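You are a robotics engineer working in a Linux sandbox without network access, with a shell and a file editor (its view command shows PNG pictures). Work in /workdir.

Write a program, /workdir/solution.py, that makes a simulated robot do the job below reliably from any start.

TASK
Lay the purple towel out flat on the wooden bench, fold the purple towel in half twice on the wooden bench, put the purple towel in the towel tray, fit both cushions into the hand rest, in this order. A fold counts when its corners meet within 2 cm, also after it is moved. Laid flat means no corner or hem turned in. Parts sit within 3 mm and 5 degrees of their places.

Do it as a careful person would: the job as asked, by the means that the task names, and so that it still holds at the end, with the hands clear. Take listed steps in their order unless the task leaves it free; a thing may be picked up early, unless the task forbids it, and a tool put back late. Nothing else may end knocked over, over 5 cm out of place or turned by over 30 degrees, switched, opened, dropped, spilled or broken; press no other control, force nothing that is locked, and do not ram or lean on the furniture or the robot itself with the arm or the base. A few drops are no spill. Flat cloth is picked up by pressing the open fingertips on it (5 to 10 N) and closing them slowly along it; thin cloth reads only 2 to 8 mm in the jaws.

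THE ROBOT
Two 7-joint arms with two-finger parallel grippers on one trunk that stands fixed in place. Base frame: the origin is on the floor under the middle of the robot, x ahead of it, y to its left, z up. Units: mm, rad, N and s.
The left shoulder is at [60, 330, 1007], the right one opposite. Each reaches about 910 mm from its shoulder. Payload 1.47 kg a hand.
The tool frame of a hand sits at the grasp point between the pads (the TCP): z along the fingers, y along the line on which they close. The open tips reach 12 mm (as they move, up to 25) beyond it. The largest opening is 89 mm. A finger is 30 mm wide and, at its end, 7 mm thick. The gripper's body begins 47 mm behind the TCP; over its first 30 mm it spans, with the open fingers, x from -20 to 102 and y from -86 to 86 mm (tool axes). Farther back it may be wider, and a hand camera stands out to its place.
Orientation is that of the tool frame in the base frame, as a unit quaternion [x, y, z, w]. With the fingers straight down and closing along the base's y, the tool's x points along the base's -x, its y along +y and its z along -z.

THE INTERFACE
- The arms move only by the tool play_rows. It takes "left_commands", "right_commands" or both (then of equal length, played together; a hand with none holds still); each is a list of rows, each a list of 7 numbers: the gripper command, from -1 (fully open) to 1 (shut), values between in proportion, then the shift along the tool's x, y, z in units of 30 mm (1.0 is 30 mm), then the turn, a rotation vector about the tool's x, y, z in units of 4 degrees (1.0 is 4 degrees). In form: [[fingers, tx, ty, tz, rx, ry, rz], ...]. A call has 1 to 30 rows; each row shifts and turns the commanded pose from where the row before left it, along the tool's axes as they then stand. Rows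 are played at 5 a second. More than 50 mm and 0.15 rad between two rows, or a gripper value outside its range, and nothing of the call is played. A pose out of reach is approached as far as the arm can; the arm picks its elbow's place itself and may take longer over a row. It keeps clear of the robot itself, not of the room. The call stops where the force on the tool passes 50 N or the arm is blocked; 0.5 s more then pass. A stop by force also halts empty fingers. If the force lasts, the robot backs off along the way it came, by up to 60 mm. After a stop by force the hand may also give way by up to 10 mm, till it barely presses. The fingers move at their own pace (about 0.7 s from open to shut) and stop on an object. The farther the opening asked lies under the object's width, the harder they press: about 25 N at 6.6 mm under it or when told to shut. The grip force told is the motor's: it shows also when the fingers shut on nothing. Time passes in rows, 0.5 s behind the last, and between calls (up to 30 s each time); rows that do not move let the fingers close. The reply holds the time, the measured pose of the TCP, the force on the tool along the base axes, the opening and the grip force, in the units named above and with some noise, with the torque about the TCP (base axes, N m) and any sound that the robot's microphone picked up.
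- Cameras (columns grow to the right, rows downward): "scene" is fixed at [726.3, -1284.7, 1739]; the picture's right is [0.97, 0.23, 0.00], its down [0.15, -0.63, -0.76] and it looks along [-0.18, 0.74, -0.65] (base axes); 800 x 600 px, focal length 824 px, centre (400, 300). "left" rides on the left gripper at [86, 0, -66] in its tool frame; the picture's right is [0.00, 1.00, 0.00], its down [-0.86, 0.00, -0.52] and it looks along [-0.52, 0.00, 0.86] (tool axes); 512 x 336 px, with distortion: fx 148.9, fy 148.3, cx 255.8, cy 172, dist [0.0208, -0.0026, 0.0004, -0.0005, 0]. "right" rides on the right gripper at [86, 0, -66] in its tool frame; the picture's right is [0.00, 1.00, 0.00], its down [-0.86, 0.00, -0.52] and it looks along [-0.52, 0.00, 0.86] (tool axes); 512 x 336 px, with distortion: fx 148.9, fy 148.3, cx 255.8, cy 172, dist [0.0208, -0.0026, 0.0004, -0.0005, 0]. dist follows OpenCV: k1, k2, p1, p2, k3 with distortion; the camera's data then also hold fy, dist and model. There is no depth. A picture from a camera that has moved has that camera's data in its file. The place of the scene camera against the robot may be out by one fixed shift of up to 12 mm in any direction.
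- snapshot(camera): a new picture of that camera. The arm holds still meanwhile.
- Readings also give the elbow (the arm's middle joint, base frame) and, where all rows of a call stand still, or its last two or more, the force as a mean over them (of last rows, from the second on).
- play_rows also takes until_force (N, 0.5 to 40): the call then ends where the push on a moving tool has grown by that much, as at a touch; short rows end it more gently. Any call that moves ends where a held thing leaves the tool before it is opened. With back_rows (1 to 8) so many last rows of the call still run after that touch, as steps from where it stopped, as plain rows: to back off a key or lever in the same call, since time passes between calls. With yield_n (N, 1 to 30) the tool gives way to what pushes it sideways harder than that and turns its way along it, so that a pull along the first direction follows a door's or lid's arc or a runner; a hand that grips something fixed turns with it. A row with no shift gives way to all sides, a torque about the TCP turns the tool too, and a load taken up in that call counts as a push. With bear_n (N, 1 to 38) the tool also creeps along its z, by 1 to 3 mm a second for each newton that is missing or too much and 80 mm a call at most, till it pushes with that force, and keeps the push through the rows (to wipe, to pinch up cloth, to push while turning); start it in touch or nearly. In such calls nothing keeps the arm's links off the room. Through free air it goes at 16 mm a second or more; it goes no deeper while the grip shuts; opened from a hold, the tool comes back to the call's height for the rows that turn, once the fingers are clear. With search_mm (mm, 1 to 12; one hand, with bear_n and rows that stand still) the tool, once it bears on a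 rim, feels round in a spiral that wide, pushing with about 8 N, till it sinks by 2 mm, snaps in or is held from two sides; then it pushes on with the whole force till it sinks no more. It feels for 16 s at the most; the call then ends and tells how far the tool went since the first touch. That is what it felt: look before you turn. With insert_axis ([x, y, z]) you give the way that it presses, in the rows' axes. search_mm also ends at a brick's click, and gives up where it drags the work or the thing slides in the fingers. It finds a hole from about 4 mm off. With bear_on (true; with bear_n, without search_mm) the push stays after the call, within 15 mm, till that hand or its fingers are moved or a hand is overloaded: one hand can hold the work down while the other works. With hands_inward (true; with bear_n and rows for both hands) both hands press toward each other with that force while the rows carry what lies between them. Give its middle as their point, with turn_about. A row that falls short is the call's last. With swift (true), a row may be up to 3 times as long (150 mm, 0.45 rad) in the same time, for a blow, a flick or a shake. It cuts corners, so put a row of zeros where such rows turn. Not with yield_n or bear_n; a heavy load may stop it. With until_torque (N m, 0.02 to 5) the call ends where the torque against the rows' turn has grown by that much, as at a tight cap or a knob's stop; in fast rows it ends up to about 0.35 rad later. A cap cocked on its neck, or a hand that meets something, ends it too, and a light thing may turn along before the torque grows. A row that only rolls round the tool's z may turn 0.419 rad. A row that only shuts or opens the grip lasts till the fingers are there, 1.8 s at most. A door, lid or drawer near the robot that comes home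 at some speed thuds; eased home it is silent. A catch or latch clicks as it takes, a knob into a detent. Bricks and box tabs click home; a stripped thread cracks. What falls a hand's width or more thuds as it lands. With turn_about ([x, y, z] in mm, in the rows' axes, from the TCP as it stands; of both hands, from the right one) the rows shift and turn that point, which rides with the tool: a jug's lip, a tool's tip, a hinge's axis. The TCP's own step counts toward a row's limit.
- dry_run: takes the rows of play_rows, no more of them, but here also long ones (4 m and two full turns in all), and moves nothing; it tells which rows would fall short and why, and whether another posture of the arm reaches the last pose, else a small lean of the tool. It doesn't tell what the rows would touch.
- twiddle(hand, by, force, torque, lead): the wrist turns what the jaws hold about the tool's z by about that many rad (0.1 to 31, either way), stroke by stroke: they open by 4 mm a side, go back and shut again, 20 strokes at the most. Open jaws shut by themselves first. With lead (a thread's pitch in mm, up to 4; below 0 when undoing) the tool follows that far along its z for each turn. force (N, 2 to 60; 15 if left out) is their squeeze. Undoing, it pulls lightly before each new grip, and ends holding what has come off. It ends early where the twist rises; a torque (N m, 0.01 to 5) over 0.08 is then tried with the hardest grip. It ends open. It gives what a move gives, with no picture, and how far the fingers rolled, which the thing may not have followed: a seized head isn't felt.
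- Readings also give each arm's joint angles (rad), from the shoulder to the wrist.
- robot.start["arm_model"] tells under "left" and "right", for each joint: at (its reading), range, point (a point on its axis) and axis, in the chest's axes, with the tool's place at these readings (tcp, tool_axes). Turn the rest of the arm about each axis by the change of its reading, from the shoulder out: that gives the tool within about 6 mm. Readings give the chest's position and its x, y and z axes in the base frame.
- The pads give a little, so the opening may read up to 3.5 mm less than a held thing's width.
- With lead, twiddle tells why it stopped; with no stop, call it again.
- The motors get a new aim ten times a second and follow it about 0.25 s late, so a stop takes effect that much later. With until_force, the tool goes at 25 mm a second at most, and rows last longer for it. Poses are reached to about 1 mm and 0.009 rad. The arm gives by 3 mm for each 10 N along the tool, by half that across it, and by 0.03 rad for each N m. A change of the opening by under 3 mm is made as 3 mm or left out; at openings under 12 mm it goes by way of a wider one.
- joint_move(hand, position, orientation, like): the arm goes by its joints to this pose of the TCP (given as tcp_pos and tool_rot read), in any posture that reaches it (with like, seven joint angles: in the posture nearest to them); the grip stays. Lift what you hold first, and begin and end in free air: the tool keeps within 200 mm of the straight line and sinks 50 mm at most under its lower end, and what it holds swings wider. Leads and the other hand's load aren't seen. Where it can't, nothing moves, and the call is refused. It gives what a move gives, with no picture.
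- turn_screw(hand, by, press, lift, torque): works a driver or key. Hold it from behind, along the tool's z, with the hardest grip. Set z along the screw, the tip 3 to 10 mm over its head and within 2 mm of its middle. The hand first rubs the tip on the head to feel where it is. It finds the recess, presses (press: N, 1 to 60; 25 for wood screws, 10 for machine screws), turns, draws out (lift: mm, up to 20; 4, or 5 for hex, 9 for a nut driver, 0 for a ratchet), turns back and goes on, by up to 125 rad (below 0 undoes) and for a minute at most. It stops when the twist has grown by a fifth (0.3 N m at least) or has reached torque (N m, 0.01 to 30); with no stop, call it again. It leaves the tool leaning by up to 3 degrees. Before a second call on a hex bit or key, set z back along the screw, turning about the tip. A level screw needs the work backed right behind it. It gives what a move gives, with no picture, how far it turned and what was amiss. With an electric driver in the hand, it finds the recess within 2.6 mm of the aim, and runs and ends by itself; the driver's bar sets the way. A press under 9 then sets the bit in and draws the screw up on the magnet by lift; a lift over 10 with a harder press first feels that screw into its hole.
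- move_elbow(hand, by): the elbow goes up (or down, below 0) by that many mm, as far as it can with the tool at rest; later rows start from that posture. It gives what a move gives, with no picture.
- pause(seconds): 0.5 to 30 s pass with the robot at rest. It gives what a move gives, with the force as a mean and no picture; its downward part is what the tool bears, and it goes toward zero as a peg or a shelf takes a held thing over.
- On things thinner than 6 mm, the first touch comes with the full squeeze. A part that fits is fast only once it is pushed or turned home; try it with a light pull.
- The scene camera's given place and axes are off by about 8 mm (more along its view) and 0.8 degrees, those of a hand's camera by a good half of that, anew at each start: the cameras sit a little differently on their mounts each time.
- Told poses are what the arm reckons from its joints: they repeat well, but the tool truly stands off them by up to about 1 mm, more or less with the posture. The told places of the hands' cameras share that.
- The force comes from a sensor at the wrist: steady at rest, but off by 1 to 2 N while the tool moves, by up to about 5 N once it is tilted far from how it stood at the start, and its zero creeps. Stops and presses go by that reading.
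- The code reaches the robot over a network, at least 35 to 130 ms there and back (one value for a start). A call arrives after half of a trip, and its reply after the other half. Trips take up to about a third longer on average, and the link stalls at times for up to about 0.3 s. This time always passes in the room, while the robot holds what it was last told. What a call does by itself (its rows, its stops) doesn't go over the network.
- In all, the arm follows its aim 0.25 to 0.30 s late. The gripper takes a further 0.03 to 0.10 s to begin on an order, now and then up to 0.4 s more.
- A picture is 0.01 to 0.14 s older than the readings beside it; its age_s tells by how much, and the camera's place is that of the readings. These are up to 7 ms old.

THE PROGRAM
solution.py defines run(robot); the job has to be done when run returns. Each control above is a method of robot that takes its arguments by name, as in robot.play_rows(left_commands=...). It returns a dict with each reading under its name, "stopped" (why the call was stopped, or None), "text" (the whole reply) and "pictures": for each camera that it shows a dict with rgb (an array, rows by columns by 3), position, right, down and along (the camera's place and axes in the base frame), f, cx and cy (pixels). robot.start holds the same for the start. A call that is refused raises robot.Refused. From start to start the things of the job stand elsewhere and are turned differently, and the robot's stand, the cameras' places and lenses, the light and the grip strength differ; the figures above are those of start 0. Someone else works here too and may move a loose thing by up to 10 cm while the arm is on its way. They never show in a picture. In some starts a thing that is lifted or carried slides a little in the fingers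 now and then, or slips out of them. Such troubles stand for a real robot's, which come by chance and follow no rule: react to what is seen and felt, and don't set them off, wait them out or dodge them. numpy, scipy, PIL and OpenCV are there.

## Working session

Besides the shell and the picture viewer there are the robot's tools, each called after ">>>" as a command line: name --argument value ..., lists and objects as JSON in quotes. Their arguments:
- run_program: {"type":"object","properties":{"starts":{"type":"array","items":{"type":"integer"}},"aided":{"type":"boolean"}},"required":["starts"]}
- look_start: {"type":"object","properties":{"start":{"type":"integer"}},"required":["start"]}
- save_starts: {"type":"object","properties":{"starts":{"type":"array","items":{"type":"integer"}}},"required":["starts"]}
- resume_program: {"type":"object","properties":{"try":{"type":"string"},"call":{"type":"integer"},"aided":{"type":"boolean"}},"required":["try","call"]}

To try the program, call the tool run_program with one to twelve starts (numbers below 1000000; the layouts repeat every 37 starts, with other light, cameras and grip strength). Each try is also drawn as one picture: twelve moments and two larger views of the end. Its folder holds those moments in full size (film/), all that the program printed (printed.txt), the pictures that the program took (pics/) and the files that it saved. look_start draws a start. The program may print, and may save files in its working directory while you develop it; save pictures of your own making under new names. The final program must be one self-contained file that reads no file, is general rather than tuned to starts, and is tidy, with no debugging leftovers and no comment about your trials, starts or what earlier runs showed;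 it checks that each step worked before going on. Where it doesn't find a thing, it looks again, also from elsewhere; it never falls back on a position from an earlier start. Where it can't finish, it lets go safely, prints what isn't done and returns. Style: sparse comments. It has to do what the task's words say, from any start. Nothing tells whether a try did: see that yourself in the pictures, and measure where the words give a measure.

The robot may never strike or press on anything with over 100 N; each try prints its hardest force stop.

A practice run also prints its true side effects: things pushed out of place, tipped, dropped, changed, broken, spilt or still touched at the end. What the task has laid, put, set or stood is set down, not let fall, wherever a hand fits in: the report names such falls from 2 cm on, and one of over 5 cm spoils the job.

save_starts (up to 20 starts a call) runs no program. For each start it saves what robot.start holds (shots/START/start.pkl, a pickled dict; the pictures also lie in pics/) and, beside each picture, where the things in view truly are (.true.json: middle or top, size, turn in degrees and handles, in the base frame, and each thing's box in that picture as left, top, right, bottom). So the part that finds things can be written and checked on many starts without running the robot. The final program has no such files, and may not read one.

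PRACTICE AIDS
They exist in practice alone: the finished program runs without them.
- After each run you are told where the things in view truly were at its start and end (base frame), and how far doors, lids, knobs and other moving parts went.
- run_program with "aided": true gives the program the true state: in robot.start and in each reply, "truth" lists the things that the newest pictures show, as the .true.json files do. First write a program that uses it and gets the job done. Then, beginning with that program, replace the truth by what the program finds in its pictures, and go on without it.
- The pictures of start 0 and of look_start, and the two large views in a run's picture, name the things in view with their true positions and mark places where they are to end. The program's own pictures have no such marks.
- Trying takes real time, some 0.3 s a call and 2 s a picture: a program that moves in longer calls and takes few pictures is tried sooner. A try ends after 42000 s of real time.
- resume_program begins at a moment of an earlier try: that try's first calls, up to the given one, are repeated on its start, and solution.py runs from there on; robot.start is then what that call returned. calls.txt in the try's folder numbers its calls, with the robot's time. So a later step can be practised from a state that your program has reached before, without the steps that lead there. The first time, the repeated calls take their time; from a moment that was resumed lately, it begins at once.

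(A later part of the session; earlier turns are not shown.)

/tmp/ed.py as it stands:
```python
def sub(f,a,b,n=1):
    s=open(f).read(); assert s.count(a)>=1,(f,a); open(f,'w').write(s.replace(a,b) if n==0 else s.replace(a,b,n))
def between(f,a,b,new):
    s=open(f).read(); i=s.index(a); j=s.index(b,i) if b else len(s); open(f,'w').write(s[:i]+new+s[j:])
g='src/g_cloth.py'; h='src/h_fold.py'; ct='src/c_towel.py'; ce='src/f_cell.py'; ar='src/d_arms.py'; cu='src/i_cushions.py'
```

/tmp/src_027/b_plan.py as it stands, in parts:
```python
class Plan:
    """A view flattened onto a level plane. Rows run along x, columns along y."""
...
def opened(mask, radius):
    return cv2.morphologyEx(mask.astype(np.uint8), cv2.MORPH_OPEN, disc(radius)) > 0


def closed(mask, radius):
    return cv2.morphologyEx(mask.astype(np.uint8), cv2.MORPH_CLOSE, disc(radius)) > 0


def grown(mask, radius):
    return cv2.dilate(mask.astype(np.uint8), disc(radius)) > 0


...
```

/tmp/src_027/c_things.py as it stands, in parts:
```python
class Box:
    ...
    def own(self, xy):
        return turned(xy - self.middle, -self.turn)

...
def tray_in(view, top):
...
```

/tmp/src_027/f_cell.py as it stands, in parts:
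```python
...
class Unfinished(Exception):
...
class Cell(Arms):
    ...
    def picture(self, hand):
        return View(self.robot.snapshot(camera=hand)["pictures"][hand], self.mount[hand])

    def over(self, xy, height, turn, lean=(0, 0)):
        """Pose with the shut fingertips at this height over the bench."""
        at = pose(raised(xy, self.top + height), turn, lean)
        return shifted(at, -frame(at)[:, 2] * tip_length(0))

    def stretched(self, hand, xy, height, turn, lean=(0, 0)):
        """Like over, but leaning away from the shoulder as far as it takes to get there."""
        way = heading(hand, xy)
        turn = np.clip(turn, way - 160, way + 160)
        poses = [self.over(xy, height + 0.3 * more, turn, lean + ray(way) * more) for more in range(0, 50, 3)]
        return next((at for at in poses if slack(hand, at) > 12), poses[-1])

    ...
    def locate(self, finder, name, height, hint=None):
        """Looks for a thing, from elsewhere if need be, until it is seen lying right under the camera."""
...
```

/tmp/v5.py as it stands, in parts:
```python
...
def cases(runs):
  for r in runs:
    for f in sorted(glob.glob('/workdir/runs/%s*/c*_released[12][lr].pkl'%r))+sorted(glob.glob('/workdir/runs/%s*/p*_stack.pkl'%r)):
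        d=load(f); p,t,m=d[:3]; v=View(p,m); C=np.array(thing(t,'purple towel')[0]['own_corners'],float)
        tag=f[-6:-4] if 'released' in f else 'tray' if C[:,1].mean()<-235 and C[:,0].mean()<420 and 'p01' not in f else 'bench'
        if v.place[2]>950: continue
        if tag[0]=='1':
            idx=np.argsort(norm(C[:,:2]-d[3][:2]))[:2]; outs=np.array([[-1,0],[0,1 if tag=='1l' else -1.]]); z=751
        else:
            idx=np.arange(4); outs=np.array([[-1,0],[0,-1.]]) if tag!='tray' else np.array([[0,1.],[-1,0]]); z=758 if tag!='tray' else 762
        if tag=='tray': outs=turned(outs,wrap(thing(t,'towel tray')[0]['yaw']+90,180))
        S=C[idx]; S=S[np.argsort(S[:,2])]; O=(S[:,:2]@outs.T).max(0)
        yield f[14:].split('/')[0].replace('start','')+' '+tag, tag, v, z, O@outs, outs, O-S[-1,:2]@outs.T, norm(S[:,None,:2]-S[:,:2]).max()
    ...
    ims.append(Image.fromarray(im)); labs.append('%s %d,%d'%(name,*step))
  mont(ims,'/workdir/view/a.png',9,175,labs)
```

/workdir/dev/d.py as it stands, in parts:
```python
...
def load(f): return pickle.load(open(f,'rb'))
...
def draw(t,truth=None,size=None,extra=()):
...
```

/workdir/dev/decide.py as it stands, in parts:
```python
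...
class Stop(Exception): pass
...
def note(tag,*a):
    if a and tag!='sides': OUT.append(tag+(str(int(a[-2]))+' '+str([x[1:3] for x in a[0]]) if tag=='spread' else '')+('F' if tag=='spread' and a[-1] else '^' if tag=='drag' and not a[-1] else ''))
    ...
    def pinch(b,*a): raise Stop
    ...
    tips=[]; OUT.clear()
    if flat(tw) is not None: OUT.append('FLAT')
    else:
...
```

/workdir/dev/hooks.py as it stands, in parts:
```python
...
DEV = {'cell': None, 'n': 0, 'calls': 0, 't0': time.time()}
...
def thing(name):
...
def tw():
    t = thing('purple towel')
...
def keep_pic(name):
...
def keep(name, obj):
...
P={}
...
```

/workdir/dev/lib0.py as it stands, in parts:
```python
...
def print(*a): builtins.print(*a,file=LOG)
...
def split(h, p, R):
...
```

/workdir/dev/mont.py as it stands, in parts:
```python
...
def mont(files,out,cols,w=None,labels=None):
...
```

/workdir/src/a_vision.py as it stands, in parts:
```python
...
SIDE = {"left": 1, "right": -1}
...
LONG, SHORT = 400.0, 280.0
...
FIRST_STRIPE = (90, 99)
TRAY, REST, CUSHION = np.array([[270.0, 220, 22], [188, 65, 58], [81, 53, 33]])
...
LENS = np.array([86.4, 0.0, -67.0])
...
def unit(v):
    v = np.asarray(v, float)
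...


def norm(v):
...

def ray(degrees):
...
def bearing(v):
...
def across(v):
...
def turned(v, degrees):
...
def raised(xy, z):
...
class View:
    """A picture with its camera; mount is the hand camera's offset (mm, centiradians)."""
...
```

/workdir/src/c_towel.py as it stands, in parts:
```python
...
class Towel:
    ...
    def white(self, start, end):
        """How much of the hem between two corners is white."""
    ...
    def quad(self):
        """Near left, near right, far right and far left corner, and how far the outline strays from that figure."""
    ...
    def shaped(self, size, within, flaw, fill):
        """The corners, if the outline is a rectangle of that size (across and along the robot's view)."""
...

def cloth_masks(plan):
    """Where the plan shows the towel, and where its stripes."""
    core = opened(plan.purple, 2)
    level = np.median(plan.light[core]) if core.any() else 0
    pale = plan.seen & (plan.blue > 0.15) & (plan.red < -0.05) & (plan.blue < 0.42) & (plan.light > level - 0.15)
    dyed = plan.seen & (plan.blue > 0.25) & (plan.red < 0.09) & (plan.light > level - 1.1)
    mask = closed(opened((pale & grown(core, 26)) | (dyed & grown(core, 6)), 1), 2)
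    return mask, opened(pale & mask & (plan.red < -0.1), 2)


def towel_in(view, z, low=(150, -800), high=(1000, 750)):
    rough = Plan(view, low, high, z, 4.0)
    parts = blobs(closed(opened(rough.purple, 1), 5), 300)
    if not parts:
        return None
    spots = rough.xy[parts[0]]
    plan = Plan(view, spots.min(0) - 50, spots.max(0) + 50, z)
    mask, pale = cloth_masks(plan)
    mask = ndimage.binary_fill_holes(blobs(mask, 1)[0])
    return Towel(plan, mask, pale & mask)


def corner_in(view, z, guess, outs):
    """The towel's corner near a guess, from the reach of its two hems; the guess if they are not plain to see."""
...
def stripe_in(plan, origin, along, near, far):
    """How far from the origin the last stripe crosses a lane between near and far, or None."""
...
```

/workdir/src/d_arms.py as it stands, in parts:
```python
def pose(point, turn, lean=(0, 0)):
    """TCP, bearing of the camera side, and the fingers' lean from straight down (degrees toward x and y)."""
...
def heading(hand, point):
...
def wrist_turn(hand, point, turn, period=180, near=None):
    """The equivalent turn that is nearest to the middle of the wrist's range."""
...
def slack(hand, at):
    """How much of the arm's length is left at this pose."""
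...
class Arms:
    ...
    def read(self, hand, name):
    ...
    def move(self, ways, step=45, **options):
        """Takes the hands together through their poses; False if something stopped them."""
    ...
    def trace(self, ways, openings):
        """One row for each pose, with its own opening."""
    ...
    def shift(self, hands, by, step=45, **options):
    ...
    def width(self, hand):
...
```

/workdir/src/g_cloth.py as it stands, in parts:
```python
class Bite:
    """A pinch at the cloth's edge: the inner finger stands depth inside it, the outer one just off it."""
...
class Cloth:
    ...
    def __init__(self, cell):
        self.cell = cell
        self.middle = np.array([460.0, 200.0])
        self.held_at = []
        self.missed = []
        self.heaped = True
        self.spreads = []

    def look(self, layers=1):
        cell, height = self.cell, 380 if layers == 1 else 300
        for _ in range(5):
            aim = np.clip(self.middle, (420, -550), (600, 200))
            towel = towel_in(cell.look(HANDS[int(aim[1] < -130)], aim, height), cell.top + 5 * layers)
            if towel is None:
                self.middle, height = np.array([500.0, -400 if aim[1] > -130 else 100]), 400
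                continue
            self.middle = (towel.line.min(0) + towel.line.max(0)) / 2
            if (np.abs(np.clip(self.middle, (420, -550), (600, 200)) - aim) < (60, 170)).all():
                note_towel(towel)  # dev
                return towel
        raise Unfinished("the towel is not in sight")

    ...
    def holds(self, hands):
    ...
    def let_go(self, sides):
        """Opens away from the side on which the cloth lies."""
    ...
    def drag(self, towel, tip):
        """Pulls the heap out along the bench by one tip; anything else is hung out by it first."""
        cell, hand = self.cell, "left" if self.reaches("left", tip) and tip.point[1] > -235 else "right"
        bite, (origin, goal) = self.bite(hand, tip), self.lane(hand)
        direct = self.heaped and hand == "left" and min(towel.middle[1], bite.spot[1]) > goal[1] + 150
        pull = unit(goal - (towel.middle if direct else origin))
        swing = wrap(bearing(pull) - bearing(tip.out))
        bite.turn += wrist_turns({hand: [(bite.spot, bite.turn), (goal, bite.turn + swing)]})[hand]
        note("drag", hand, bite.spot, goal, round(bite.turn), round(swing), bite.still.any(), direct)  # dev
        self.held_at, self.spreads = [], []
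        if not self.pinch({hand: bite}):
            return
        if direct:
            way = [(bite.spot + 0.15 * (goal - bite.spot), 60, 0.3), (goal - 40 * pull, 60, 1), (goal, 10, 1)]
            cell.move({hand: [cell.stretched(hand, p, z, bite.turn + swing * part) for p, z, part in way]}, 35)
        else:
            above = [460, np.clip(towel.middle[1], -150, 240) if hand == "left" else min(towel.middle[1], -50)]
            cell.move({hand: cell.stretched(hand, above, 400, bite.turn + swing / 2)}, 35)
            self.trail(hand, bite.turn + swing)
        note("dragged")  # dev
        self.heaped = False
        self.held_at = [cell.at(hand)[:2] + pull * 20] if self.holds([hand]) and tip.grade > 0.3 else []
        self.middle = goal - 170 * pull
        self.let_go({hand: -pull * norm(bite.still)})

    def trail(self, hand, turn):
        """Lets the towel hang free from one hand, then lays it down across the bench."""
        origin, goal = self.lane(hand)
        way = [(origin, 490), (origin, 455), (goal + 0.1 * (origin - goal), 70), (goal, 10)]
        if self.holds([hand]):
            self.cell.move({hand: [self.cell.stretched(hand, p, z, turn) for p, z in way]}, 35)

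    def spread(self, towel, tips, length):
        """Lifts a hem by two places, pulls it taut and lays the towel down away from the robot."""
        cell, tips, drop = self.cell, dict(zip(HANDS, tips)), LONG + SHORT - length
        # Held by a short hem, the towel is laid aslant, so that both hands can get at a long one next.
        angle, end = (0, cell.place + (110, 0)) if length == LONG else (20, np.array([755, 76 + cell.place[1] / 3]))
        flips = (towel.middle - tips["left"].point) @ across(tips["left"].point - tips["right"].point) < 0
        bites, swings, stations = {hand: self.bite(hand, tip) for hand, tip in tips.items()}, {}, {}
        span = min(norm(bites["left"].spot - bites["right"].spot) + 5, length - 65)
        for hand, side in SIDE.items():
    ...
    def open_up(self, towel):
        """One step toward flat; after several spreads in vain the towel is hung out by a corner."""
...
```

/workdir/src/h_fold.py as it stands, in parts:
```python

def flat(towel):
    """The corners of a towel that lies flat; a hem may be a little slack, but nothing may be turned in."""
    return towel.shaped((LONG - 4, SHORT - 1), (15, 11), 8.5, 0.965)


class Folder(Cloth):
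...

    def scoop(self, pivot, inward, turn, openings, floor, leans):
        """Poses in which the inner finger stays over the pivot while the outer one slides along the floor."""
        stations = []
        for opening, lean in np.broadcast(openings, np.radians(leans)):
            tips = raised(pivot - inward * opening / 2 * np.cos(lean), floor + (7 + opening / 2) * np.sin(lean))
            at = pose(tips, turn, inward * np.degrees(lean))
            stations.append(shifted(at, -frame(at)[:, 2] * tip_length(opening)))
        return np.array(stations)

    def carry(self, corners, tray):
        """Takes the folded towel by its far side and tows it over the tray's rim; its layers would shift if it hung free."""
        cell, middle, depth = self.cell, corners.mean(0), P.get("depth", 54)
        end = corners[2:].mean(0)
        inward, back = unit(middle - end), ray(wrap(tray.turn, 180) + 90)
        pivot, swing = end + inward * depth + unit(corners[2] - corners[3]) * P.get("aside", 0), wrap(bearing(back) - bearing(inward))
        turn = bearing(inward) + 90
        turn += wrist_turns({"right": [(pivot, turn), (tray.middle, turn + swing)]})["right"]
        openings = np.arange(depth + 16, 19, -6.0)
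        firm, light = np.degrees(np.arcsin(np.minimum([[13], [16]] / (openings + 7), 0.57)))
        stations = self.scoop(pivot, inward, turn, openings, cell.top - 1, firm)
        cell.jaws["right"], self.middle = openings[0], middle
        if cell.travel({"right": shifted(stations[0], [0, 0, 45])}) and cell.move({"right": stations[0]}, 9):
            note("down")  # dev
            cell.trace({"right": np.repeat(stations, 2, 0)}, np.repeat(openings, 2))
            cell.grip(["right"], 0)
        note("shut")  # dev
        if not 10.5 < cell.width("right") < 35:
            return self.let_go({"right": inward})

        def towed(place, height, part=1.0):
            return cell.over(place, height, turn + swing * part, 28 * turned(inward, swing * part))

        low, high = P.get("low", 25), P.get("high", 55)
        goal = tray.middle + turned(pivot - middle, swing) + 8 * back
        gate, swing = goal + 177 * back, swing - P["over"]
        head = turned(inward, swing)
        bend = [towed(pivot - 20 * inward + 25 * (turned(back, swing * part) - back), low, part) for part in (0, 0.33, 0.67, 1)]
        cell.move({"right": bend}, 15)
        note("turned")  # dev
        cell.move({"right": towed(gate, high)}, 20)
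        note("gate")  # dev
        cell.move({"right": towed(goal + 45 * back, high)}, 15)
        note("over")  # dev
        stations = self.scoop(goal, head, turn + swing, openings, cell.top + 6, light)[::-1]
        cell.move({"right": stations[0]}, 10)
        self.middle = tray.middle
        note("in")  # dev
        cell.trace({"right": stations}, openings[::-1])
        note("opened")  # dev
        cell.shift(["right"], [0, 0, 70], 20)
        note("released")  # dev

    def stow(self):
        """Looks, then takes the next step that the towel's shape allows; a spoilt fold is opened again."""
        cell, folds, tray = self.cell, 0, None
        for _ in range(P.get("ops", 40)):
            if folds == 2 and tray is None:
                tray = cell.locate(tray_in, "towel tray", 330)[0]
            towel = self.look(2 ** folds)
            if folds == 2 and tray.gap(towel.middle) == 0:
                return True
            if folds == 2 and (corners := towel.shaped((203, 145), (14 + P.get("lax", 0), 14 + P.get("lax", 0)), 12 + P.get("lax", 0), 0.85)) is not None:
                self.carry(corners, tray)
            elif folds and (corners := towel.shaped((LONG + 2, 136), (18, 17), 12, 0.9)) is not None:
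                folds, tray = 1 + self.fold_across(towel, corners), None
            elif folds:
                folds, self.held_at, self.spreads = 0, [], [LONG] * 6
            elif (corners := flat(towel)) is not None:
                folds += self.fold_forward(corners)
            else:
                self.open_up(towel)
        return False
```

```bash
cd /workdir && cp -r src /tmp/src_028 && cat > /tmp/e.py <<'EOF'
exec(open('/tmp/ed.py').read())
# tray-aware masks
sub(ct,'''def cloth_masks(plan):
    """Where the plan shows the towel, and where its stripes."""''','''def cloth_masks(plan, tray=None):
    """Where the plan shows the towel, and where its stripes; in the tray, which is as pale, only those between purple count."""''')
sub(ct,'''    mask = closed(opened((pale & grown(core, 26))''','''    if tray:
        pale &= (tray.gap(plan.xy) > 8) | closed(core, 9)
        dyed &= (tray.gap(plan.xy) > 8) | plan.purple
    mask = closed(opened((pale & grown(core, 26))''')
sub(ct,'''def towel_in(view, z, low=(150, -800), high=(1000, 750)):
    rough = Plan(view, low, high, z, 4.0)''','''def towel_in(view, z, tray=None):
    rough = Plan(view, (150, -800), (1000, 750), z, 4.0)''')
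sub(ct,'mask, pale = cloth_masks(plan)','mask, pale = cloth_masks(plan, tray)')
open(ct,'a').write('''

def stagger_in(view, z, corner, outs):
    """How far the top layer stops short of the outermost one, at both hems of a corner; its edge shows as a sharp shade."""
    plan, steps = Plan(view, corner - 90, corner + 90, z, 0.5), np.arange(-60, 40, 0.5)
    outer, top = np.zeros((2, 2))
    for k in (0, 1, 0, 1):
        lane = corner + steps[:, None, None] * outs[k] + (outer[1 - k] - np.arange(28, 40))[:, None] * outs[1 - k]
        light, purple = (plan.at(layer, lane).mean(1) for layer in (plan.light, plan.purple))
        drop = light[:-8] - light[8:]
        edges = steps[4:-4][(drop > 0.1) & (drop == ndimage.maximum_filter1d(drop, 9))]
        last = max(steps[purple > 0.5], default=np.nan)
        if not abs(last) < 39:
            return np.full(2, np.inf)
        outer[k] = max([last, *edges[edges < last + 15]])
        top[k] = min([outer[k], *edges[edges > outer[k] - 45]])
    return outer - top
''')
sub(g,'cell.top + 5 * layers)\n            if towel','cell.top + 5 * layers, self.tray)\n            if towel')
sub(g,'        self.held_at = []\n','        self.tray = None\n        self.held_at = []\n')
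# trail askew
sub(g,'''            cell.move({hand: cell.stretched(hand, above, 400, bite.turn + swing / 2)}, 35)
            self.trail(hand, bite.turn + swing)''','''            askew = -np.sign(bite.turn + swing - heading(hand, origin)) * P.get("askew", 0)
            cell.move({hand: cell.stretched(hand, above, 400, bite.turn + (swing + askew) / 2)}, 35)
            self.trail(hand, bite.turn + swing, askew)''')
between(g,'    def trail(self','    def spread(','''    def trail(self, hand, turn, askew=0.0):
        """Lets the towel hang free from one hand, then lays it down across the bench; laid askew, it hides fewer corners."""
        origin, goal = self.lane(hand)
        way = [(1, 490, 1), (1, 455, 1), (0.35, 175, 1), (0.1, 70, 0.3), (0, 10, 0)]
        if self.holds([hand]):
            self.cell.move({hand: [self.cell.stretched(hand, goal + back * (origin - goal), height, turn + askew * part)
                                   for back, height, part in way]}, 35)

''')
between(h,'def flat(','    def scoop(','''# For no, one and two folds: the outline's size, its leeway, how far it may stray from straight, and the least fill.
SHAPES = [((LONG - 4, SHORT - 1), (15, 11), 8.5, 0.965), ((LONG + 2, 136), (18, 17), 12, 0.9), ((203, 143), (16, 16), 13, 0.85)]


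class Spoilt(Exception):
    pass


class Folder(Cloth):
    """Folds the towel twice and lays it in its tray."""

    def check(self, hand, corner, outs, layers, limit):
        """Looks straight down on a stack of corners, which has to be even."""
        cell, at = self.cell, self.cell.at(hand)
        cell.move({hand: pose(raised(corner - LENS[0] * ray(at[3]), cell.top + 85), at[3])})
        stagger = stagger_in(cell.picture(hand), cell.top + 5 * layers, corner, outs)
        keep("k%03d_%d%s" % (DEV["calls"], layers, hand[0]), (DEV["pic"], DEV["truth"], cell.mount[hand], corner, outs))  # dev
        note("check", hand, layers, stagger)  # dev
        if norm(stagger / limit) > P.get("strict", 1):
            raise Spoilt

    def fold(self, grips, layers, aim):
        """Carries each corner in an arc to its mate; grips gives corner, mate and the lifted hem's way for each hand.

        Over the mates the hands look again, and aim turns what they see into better goals.
        """
        cell, bites = self.cell, {}
        depth, inset, clear = ((36, 18, 10), (46, 30, 3))[layers - 1]
        for hand, (corner, mate, hem) in grips.items():
            bite = bites[hand] = Bite(corner + hem * inset, unit(mate - corner), depth, 2 * (layers - 1))
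            bite.turn = wrist_turn(hand, bite.spot, bite.turn, near=bearing(-hem) if len(grips) == 2 else None)
        if not self.pinch(bites, layers):
            return False
        mates = {hand: mate for hand, (_, mate, _) in grips.items()}
        outs = {hand: np.array([bites[hand].still, -hem]) for hand, (_, _, hem) in grips.items()}
        goals = {hand: mates[hand] - (44, inset - P.get("skew", 0) * (layers - 1)) @ outs[hand] for hand in grips}

        def room(lean):
            return min(slack(hand, cell.over(goals[hand] + 44 * bite.still, 25, 0, -bite.still * lean)) for hand, bite in bites.items())

        def arc(angles):
            return {hand: [cell.over(bite.spot + (goals[hand] - bite.spot) * (1 - np.cos(a)) / 2,
                                     0.4 * norm(goals[hand] - bite.spot) * np.sin(a) + 3 * layers + (3.5 * layers + 3 + clear) * a / np.pi,
                                     bite.turn, bite.still * lean * min(np.cos(a), 0)) for a in np.radians(angles)] for hand, bite in bites.items()}

        lean = next((lean for lean in range(22, 0, -2) if room(lean) > 2), 0)
        note("lean", lean)  # dev
        for angles in (np.linspace(22.5, 180, 8), [160, 180], [160, 180]):
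            cell.move(arc(angles), 30)
            note("down")  # dev
            if not self.holds(grips):
                break
            views = {}
            for hand in grips:
                views[hand] = cell.picture(hand)
                keep("d%03d_%d%s" % (DEV["calls"], layers, hand[0]), (DEV["pic"], DEV["truth"], cell.mount[hand], mates[hand], outs[hand], goals[hand]))  # dev
                mates[hand] = corner_in(views[hand], cell.top + 6 * layers - 1, mates[hand], outs[hand])
            before, goals = goals, aim(views, mates, outs, goals)
            note("mate", mates, [goals[hand] - before[hand] for hand in grips])  # dev
            if all(norm(goals[hand] - before[hand]) < 7 for hand in grips):
                break
        cell.move(arc([180]), 5)
        note("drawn")  # dev
        openings = np.arange(8 + 5 * layers, depth + 10 + 10 * layers, 7.0)
        cell.trace({hand: self.scoop(goals[hand] - 2 * layers * bite.still, -bite.still, bite.turn, openings, cell.top + 6 * layers + clear, lean)
                    for hand, bite in bites.items()}, openings)
        note("opened")  # dev
        cell.move({hand: pose(cell.at(hand)[:3] + raised(8 * bite.still, 75), bite.turn) for hand, bite in bites.items()}, 20)
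        note("released")  # dev
        for hand in grips:
            self.check(hand, mates[hand], outs[hand], 2 * layers, ((10, 16), (17, 14))[layers - 1])
        return True

    def fold_forward(self, towel, corners):
        near_left, near_right, far_right, far_left = corners

        def aim(views, mates, outs, goals):
            # The next fold pushes the upper layer out at its end, so that layer is laid a little to the right.
            middle = sum(mates.values()) / 2
            way = bearing(mates["left"] - mates["right"]) - 90
            return {hand: middle + turned(np.array([35 + side * P.get("k", 5), side * (LONG / 2 - 17) - P.get("s", 4)]), way) for hand, side in SIDE.items()}

        hem = unit(far_right - far_left)
        self.middle = (corners.mean(0) + corners[:2].mean(0)) / 2
        return self.fold({"left": (far_left, near_left, hem), "right": (far_right, near_right, -hem)}, 1, aim)

    def fold_across(self, towel, corners):
        near_left, near_right, far_right, far_left = corners
        stripe = FIRST_STRIPE[towel.white(near_left, far_left) > towel.white(near_right, far_right)]

        def aim(views, mates, outs, goals):
            # How much cloth the pinch has taken up varies; the first stripe behind it tells.
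            goal, (ahead, aside) = goals["left"], outs["left"]
            plan = Plan(views["left"], goal - 100, goal + 100, self.cell.top + 23, 0.5)
            gap = stripe_in(plan, goal + 8 * aside, -ahead, stripe - 54, stripe - 8)
            note("stripe", stripe, gap)  # dev
            return {"left": goal + ahead * ((mates["left"] - goal) @ ahead - (stripe + P.get("over2", 4) - gap if gap else 33))}

        self.middle = (corners.mean(0) + corners[1:3].mean(0)) / 2
        return self.fold({"left": (near_left, near_right, unit(far_left - near_left))}, 2, aim)

''')
sub(h,'def carry(self, corners, tray):','def carry(self, towel, corners):')
sub(h,'cell, middle, depth = self.cell, corners.mean(0), P.get("depth", 54)','cell, tray, middle, depth = self.cell, self.tray, corners.mean(0), P.get("depth", 54)')
sub(h,'swing) + 8 * back\n        gate, swing = goal + 177 * back','swing) - 8 * back\n        gate, swing = goal + 193 * back')
sub(h,'''        if not 10.5 < cell.width("right") < 35:
            return self.let_go({"right": inward})
''','''        if not 10.5 < cell.width("right") < 35:
            self.let_go({"right": inward})
            return False
''')
sub(h,'''        stations = self.scoop(goal, head, turn + swing, openings, cell.top + 6, light)[::-1]''','''        stations = self.scoop(goal, head, turn + swing, openings, cell.top + 6, light)[:1:-1]''')
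sub(h,'cell.trace({"right": stations}, openings[::-1])','cell.trace({"right": stations}, openings[:1:-1])')
between(h,'''        cell.shift(["right"], [0, 0, 70], 20)''',None,'''        cell.shift(["right"], [0, 0, 70], 20)
        note("released")  # dev
        self.tray = tray = cell.locate(tray_in, "towel tray", 300, tray.middle)[0]
        keep_pic("tray")  # dev
        towel = self.look(4)
        note("inside", np.abs(tray.own(towel.line)).max(0) - TRAY[:2] / 2, tray.own(towel.middle))  # dev
        if (np.abs(tray.own(towel.line)) > TRAY[:2] / 2 - 4).any():
            raise Spoilt
        self.check("right", towel.quad()[0][0], np.array([across(back), back]), 4, 19)
        return True

    def stow(self):
        """Looks, then takes the next step that the towel's shape allows; a spoilt fold is opened again."""
        steps, done = (self.fold_forward, self.fold_across, self.carry), 0
        for _ in range(P.get("ops", 70)):
            if done == 2:
                self.tray = self.cell.locate(tray_in, "towel tray", 330, self.tray and self.tray.middle)[0]
            towel = self.look(2 ** done)
            corners = towel.shaped(*SHAPES[done])
            try:
                if corners is not None:
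                    done += steps[done](towel, corners)
                elif done:
                    raise Spoilt
                else:
                    self.open_up(towel)
            except Spoilt:
                note("spoilt", done)  # dev
                done, self.held_at, self.spreads = 0, [], [LONG] * 6
            if done == len(steps):
                return self.tray
        raise Unfinished("the towel would not lie evenly")
''')
sub('dev/decide.py','flat(tw) is','tw.shaped(*SHAPES[0]) is')
EOF
python3 /tmp/e.py; cat > /tmp/v6.py <<'EOF'
__name__='x'
exec(open('/tmp/v5.py').read())
R={}
for name,tag,v,z,O,outs,step,spread in cases(['027','028']):
    if tag in ('bench','2l'): continue
    R.setdefault(tag,[]).append('%s %s %s'%(name.split()[0][2:],step,stagger_in(v,z,O+(5,-7),outs)))
import re
for k in R:
    print(k); L=[re.sub(r'\[ +','[',re.sub(r' +',' ',x.replace('.',''))).ljust(24) for x in R[k]]
    for i in range(0,len(L),6): print('  ',*L[i:i+6])
ims=[];labs=[]
for f in sorted(glob.glob('/workdir/runs/028*/p*_tray.pkl')):
    p,t,m=load(f); v=View(p,m); tray=tray_in(v,740); tw=towel_in(v,760,tray); C=np.array(thing(t,'purple towel')[0]['own_corners'],float)
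    print(f[17:25],np.abs(tray.own(tw.line)).max(0)-TRAY[:2]/2,tw.quad()[0][0]-(C[:,0].min(),C[:,1].max()),tray.middle-thing(t,'towel tray')[0]['centre'][:2])
    ims.append(draw(tw,t)); labs.append(f[17:25])
mont(ims,'/workdir/view/a.png',5,260,labs)
EOF
python3 /tmp/v6.py
```

```text
1l
   7_0 [2 6] [0 4]          7_12 [0 7] [0 0]         7_13 [7 7] [8 0]         7_14 [20 4] [22 28]      7_19 [10 2] [12 0]       7_21 [3 8] [0 0]        
   7_24 [28 0] [25 0]       7_3 [7 0] [4 0]          7_34 [7 5] [10 0]        7_5 [0 12] [10 0]        7_8 [8 3] [8 0]          8_11 [0 4] [0 0]        
   8_16 [0 0] [0 0]         8_18 [0 7] [2 0]         8_2 [0 3] [0 0]          8_20 [0 3] [0 0]         8_22 [0 2] [2 0]         8_25 [0 5] [0 0]        
   8_29 [0 7] [0 0]         8_4 [0 8] [0 0]          8_7 [0 5] [0 0]          8_9 [0 5] [0 0]         
1r
   7_0 [7 0] [2 0]          7_12 [9 0] [4 0]         7_13 [17 1] [15 0]       7_14 [13 8] [16 9]       7_19 [4 4] [6 2]         7_21 [10 4] [16 0]      
   7_24 [5 8] [8 10]        7_3 [9 0] [10 0]         7_34 [20 0] [21 0]       7_5 [2 1] [1 0]          7_8 [6 1] [10 2]         8_11 [3 1] [1 1]        
   8_16 [10 0] [16 4]       8_18 [3 0] [1 0]         8_2 [0 0] [2 2]          8_20 [0 2] [0 2]         8_22 [4 0] [2 2]         8_25 [0 0] [2 0]        
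   8_29 [0 2] [0 1]         8_4 [0 0] [0 0]          8_7 [0 1] [0 0]          8_9 [1 2] [0 0]         
tray
   7_12 [5 18] [20 18]      7_13 [0 30] [4 32]       7_14 [37 14] [40 1]      7_19 [0 23] [6 24]       7_21 [0 19] [2 17]       7_24 [0 26] [4 26]      
   7_3 [5 25] [10 28]       7_5 [0 19] [0 20]        7_8 [0 28] [30 30]       8_11 [14 19] [14 18]     8_18 [6 19] [5 18]       8_2 [0 13] [28 0]       
   8_20 [34 14] [40 2]      8_22 [13 13] [24 16]     8_25 [8 19] [4 16]       8_29 [7 21] [5 18]       8_4 [7 14] [8 14]        8_7 [22 17] [30 18]     
   8_9 [20 16] [18 18]     
_start11 [-32. -15.] [21. -6.] [-0. -0.]
_start18 [-33.  -9.] [16. -5.] [1. 1.]
_start2/ [-37.   3.] [6. 5.] [-0. -0.]
_start20 [-33.  -5.] [ 5. -1.] [-1. -1.]
_start22 [-31. -19.] [15. -4.] [-0.  1.]
_start25 [-33. -28.] [25. -2.] [-1.  1.]
_start29 [-34. -23.] [30. -3.] [-2. -1.]
_start4/ [-44. -11.] [18. -5.] [-4.  0.]
_start7/ [-29. -10.] [17. -1.] [-2. -1.]
_start9/ [-32. -13.] [18. -5.] [-0.  1.]
```

View /workdir/view/a.png

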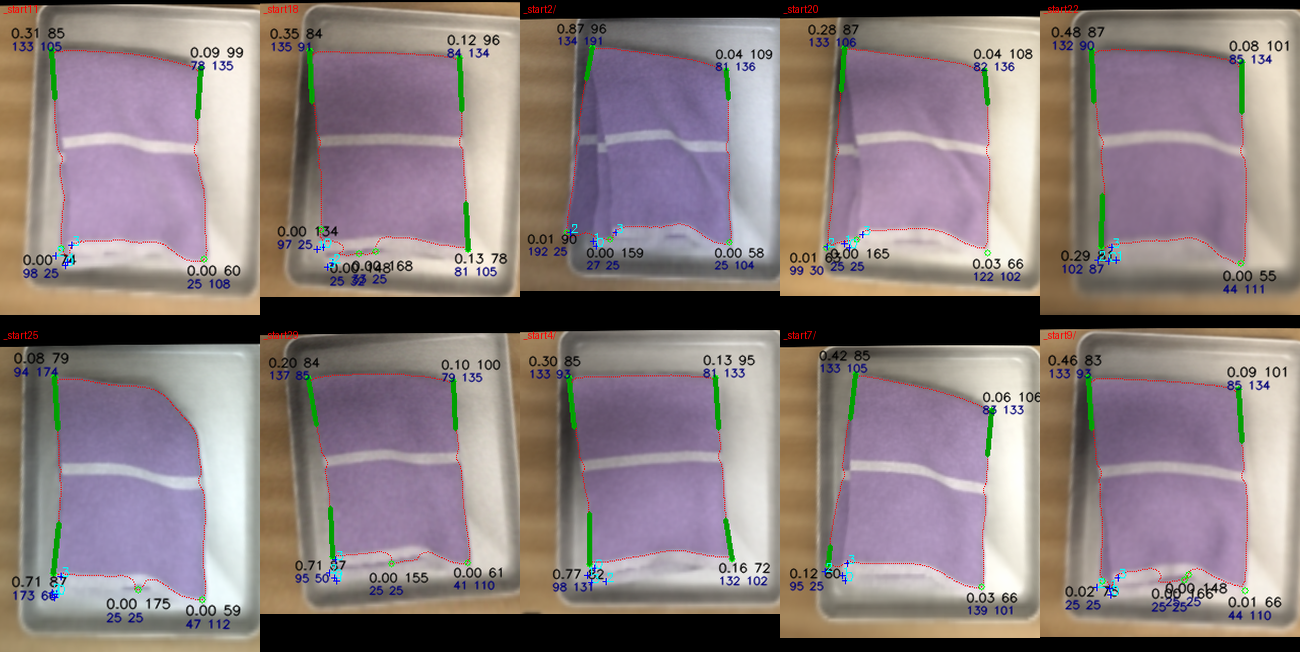

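```bash
cd /workdir && wc -l src/*.py dev/*.py && cat src/h_fold.py
```

```text
   166 src/a_vision.py
    78 src/b_plan.py
    81 src/c_things.py
   172 src/c_towel.py
   188 src/d_arms.py
   107 src/f_cell.py
   232 src/g_cloth.py
   185 src/h_fold.py
   176 src/i_cushions.py
    12 dev/build.py
    14 dev/cc.py
    34 dev/d.py
    25 dev/decide.py
     8 dev/e1.py
    32 dev/e10.py
    32 dev/e11.py
    34 dev/e12.py
    20 dev/e13.py
    42 dev/e14.py
    42 dev/e15.py
    28 dev/e2.py
    59 dev/e3.py
    30 dev/e4.py
    17 dev/e5.py
    15 dev/e6.py
    10 dev/e7.py
    46 dev/e8.py
    17 dev/e9.py
    28 dev/fa.py
    29 dev/fb.py
    30 dev/fing.py
    80 dev/fing2.py
    22 dev/fo.py
    92 dev/hooks.py
   112 dev/lib0.py
    46 dev/mock.py
    15 dev/mont.py
    13 dev/sc.py
    24 dev/sm.py
    16 dev/sn.py
    15 dev/st.py
    19 dev/views.py
    13 dev/z_run.py
  2456 total


# For no, one and two folds: the outline's size, its leeway, how far it may stray from straight, and the least fill.
SHAPES = [((LONG - 4, SHORT - 1), (15, 11), 8.5, 0.965), ((LONG + 2, 136), (18, 17), 12, 0.9), ((203, 143), (16, 16), 13, 0.85)]


class Spoilt(Exception):
    pass


class Folder(Cloth):
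    """Folds the towel twice and lays it in its tray."""

    def check(self, hand, corner, outs, layers, limit):
        """Looks straight down on a stack of corners, which has to be even."""
        cell, at = self.cell, self.cell.at(hand)
        cell.move({hand: pose(raised(corner - LENS[0] * ray(at[3]), cell.top + 85), at[3])})
        stagger = stagger_in(cell.picture(hand), cell.top + 5 * layers, corner, outs)
        keep("k%03d_%d%s" % (DEV["calls"], layers, hand[0]), (DEV["pic"], DEV["truth"], cell.mount[hand], corner, outs))  # dev
        note("check", hand, layers, stagger)  # dev
        if norm(stagger / limit) > P.get("strict", 1):
            raise Spoilt

    def fold(self, grips, layers, aim):
        """Carries each corner in an arc to its mate; grips gives corner, mate and the lifted hem's way for each hand.

        Over the mates the hands look again, and aim turns what they see into better goals.
        """
        cell, bites = self.cell, {}
        depth, inset, clear = ((36, 18, 10), (46, 30, 3))[layers - 1]
        for hand, (corner, mate, hem) in grips.items():
            bite = bites[hand] = Bite(corner + hem * inset, unit(mate - corner), depth, 2 * (layers - 1))
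            bite.turn = wrist_turn(hand, bite.spot, bite.turn, near=bearing(-hem) if len(grips) == 2 else None)
        if not self.pinch(bites, layers):
            return False
        mates = {hand: mate for hand, (_, mate, _) in grips.items()}
        outs = {hand: np.array([bites[hand].still, -hem]) for hand, (_, _, hem) in grips.items()}
        goals = {hand: mates[hand] - (44, inset - P.get("skew", 0) * (layers - 1)) @ outs[hand] for hand in grips}

        def room(lean):
            return min(slack(hand, cell.over(goals[hand] + 44 * bite.still, 25, 0, -bite.still * lean)) for hand, bite in bites.items())

        def arc(angles):
            return {hand: [cell.over(bite.spot + (goals[hand] - bite.spot) * (1 - np.cos(a)) / 2,
                                     0.4 * norm(goals[hand] - bite.spot) * np.sin(a) + 3 * layers + (3.5 * layers + 3 + clear) * a / np.pi,
                                     bite.turn, bite.still * lean * min(np.cos(a), 0)) for a in np.radians(angles)] for hand, bite in bites.items()}

        lean = next((lean for lean in range(22, 0, -2) if room(lean) > 2), 0)
        note("lean", lean)  # dev
        for angles in (np.linspace(22.5, 180, 8), [160, 180], [160, 180]):
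            cell.move(arc(angles), 30)
            note("down")  # dev
            if not self.holds(grips):
                break
            views = {}
            for hand in grips:
                views[hand] = cell.picture(hand)
                keep("d%03d_%d%s" % (DEV["calls"], layers, hand[0]), (DEV["pic"], DEV["truth"], cell.mount[hand], mates[hand], outs[hand], goals[hand]))  # dev
                mates[hand] = corner_in(views[hand], cell.top + 6 * layers - 1, mates[hand], outs[hand])
            before, goals = goals, aim(views, mates, outs, goals)
            note("mate", mates, [goals[hand] - before[hand] for hand in grips])  # dev
            if all(norm(goals[hand] - before[hand]) < 7 for hand in grips):
                break
        cell.move(arc([180]), 5)
        note("drawn")  # dev
        openings = np.arange(8 + 5 * layers, depth + 10 + 10 * layers, 7.0)
        cell.trace({hand: self.scoop(goals[hand] - 2 * layers * bite.still, -bite.still, bite.turn, openings, cell.top + 6 * layers + clear, lean)
                    for hand, bite in bites.items()}, openings)
        note("opened")  # dev
        cell.move({hand: pose(cell.at(hand)[:3] + raised(8 * bite.still, 75), bite.turn) for hand, bite in bites.items()}, 20)
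        note("released")  # dev
        for hand in grips:
            self.check(hand, mates[hand], outs[hand], 2 * layers, ((10, 16), (17, 14))[layers - 1])
        return True

    def fold_forward(self, towel, corners):
        near_left, near_right, far_right, far_left = corners

        def aim(views, mates, outs, goals):
            # The next fold pushes the upper layer out at its end, so that layer is laid a little to the right.
            middle = sum(mates.values()) / 2
            way = bearing(mates["left"] - mates["right"]) - 90
            return {hand: middle + turned(np.array([35 + side * P.get("k", 5), side * (LONG / 2 - 17) - P.get("s", 4)]), way) for hand, side in SIDE.items()}

        hem = unit(far_right - far_left)
        self.middle = (corners.mean(0) + corners[:2].mean(0)) / 2
        return self.fold({"left": (far_left, near_left, hem), "right": (far_right, near_right, -hem)}, 1, aim)

    def fold_across(self, towel, corners):
        near_left, near_right, far_right, far_left = corners
        stripe = FIRST_STRIPE[towel.white(near_left, far_left) > towel.white(near_right, far_right)]

        def aim(views, mates, outs, goals):
            # How much cloth the pinch has taken up varies; the first stripe behind it tells.
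            goal, (ahead, aside) = goals["left"], outs["left"]
            plan = Plan(views["left"], goal - 100, goal + 100, self.cell.top + 23, 0.5)
            gap = stripe_in(plan, goal + 8 * aside, -ahead, stripe - 54, stripe - 8)
            note("stripe", stripe, gap)  # dev
            return {"left": goal + ahead * ((mates["left"] - goal) @ ahead - (stripe + P.get("over2", 4) - gap if gap else 33))}

        self.middle = (corners.mean(0) + corners[1:3].mean(0)) / 2
        return self.fold({"left": (near_left, near_right, unit(far_left - near_left))}, 2, aim)

    def scoop(self, pivot, inward, turn, openings, floor, leans):
        """Poses in which the inner finger stays over the pivot while the outer one slides along the floor."""
        stations = []
        for opening, lean in np.broadcast(openings, np.radians(leans)):
            tips = raised(pivot - inward * opening / 2 * np.cos(lean), floor + (7 + opening / 2) * np.sin(lean))
            at = pose(tips, turn, inward * np.degrees(lean))
            stations.append(shifted(at, -frame(at)[:, 2] * tip_length(opening)))
        return np.array(stations)

    def carry(self, towel, corners):
        """Takes the folded towel by its far side and tows it over the tray's rim; its layers would shift if it hung free."""
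        cell, tray, middle, depth = self.cell, self.tray, corners.mean(0), P.get("depth", 54)
        end = corners[2:].mean(0)
        inward, back = unit(middle - end), ray(wrap(tray.turn, 180) + 90)
        pivot, swing = end + inward * depth + unit(corners[2] - corners[3]) * P.get("aside", 0), wrap(bearing(back) - bearing(inward))
        turn = bearing(inward) + 90
        turn += wrist_turns({"right": [(pivot, turn), (tray.middle, turn + swing)]})["right"]
        openings = np.arange(depth + 16, 19, -6.0)
        firm, light = np.degrees(np.arcsin(np.minimum([[13], [16]] / (openings + 7), 0.57)))
        stations = self.scoop(pivot, inward, turn, openings, cell.top - 1, firm)
        cell.jaws["right"], self.middle = openings[0], middle
        if cell.travel({"right": shifted(stations[0], [0, 0, 45])}) and cell.move({"right": stations[0]}, 9):
            note("down")  # dev
            cell.trace({"right": np.repeat(stations, 2, 0)}, np.repeat(openings, 2))
            cell.grip(["right"], 0)
        note("shut")  # dev
        if not 10.5 < cell.width("right") < 35:
            self.let_go({"right": inward})
            return False

        def towed(place, height, part=1.0):
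            return cell.over(place, height, turn + swing * part, 28 * turned(inward, swing * part))

        low, high = P.get("low", 25), P.get("high", 55)
        goal = tray.middle + turned(pivot - middle, swing) - 8 * back
        gate, swing = goal + 193 * back, swing - P["over"]
        head = turned(inward, swing)
        bend = [towed(pivot - 20 * inward + 25 * (turned(back, swing * part) - back), low, part) for part in (0, 0.33, 0.67, 1)]
        cell.move({"right": bend}, 15)
        note("turned")  # dev
        cell.move({"right": towed(gate, high)}, 20)
        note("gate")  # dev
        cell.move({"right": towed(goal + 45 * back, high)}, 15)
        note("over")  # dev
        stations = self.scoop(goal, head, turn + swing, openings, cell.top + 6, light)[:1:-1]
        cell.move({"right": stations[0]}, 10)
        self.middle = tray.middle
        note("in")  # dev
        cell.trace({"right": stations}, openings[:1:-1])
        note("opened")  # dev
        cell.shift(["right"], [0, 0, 70], 20)
        note("released")  # dev
        self.tray = tray = cell.locate(tray_in, "towel tray", 300, tray.middle)[0]
        keep_pic("tray")  # dev
        towel = self.look(4)
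        note("inside", np.abs(tray.own(towel.line)).max(0) - TRAY[:2] / 2, tray.own(towel.middle))  # dev
        if (np.abs(tray.own(towel.line)) > TRAY[:2] / 2 - 4).any():
            raise Spoilt
        self.check("right", towel.quad()[0][0], np.array([across(back), back]), 4, 19)
        return True

    def stow(self):
        """Looks, then takes the next step that the towel's shape allows; a spoilt fold is opened again."""
        steps, done = (self.fold_forward, self.fold_across, self.carry), 0
        for _ in range(P.get("ops", 70)):
            if done == 2:
                self.tray = self.cell.locate(tray_in, "towel tray", 330, self.tray and self.tray.middle)[0]
            towel = self.look(2 ** done)
            corners = towel.shaped(*SHAPES[done])
            try:
                if corners is not None:
                    done += steps[done](towel, corners)
                elif done:
                    raise Spoilt
                else:
                    self.open_up(towel)
            except Spoilt:
                note("spoilt", done)  # dev
                done, self.held_at, self.spreads = 0, [], [LONG] * 6
            if done == len(steps):
                return self.tray
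        raise Unfinished("the towel would not lie evenly")
```

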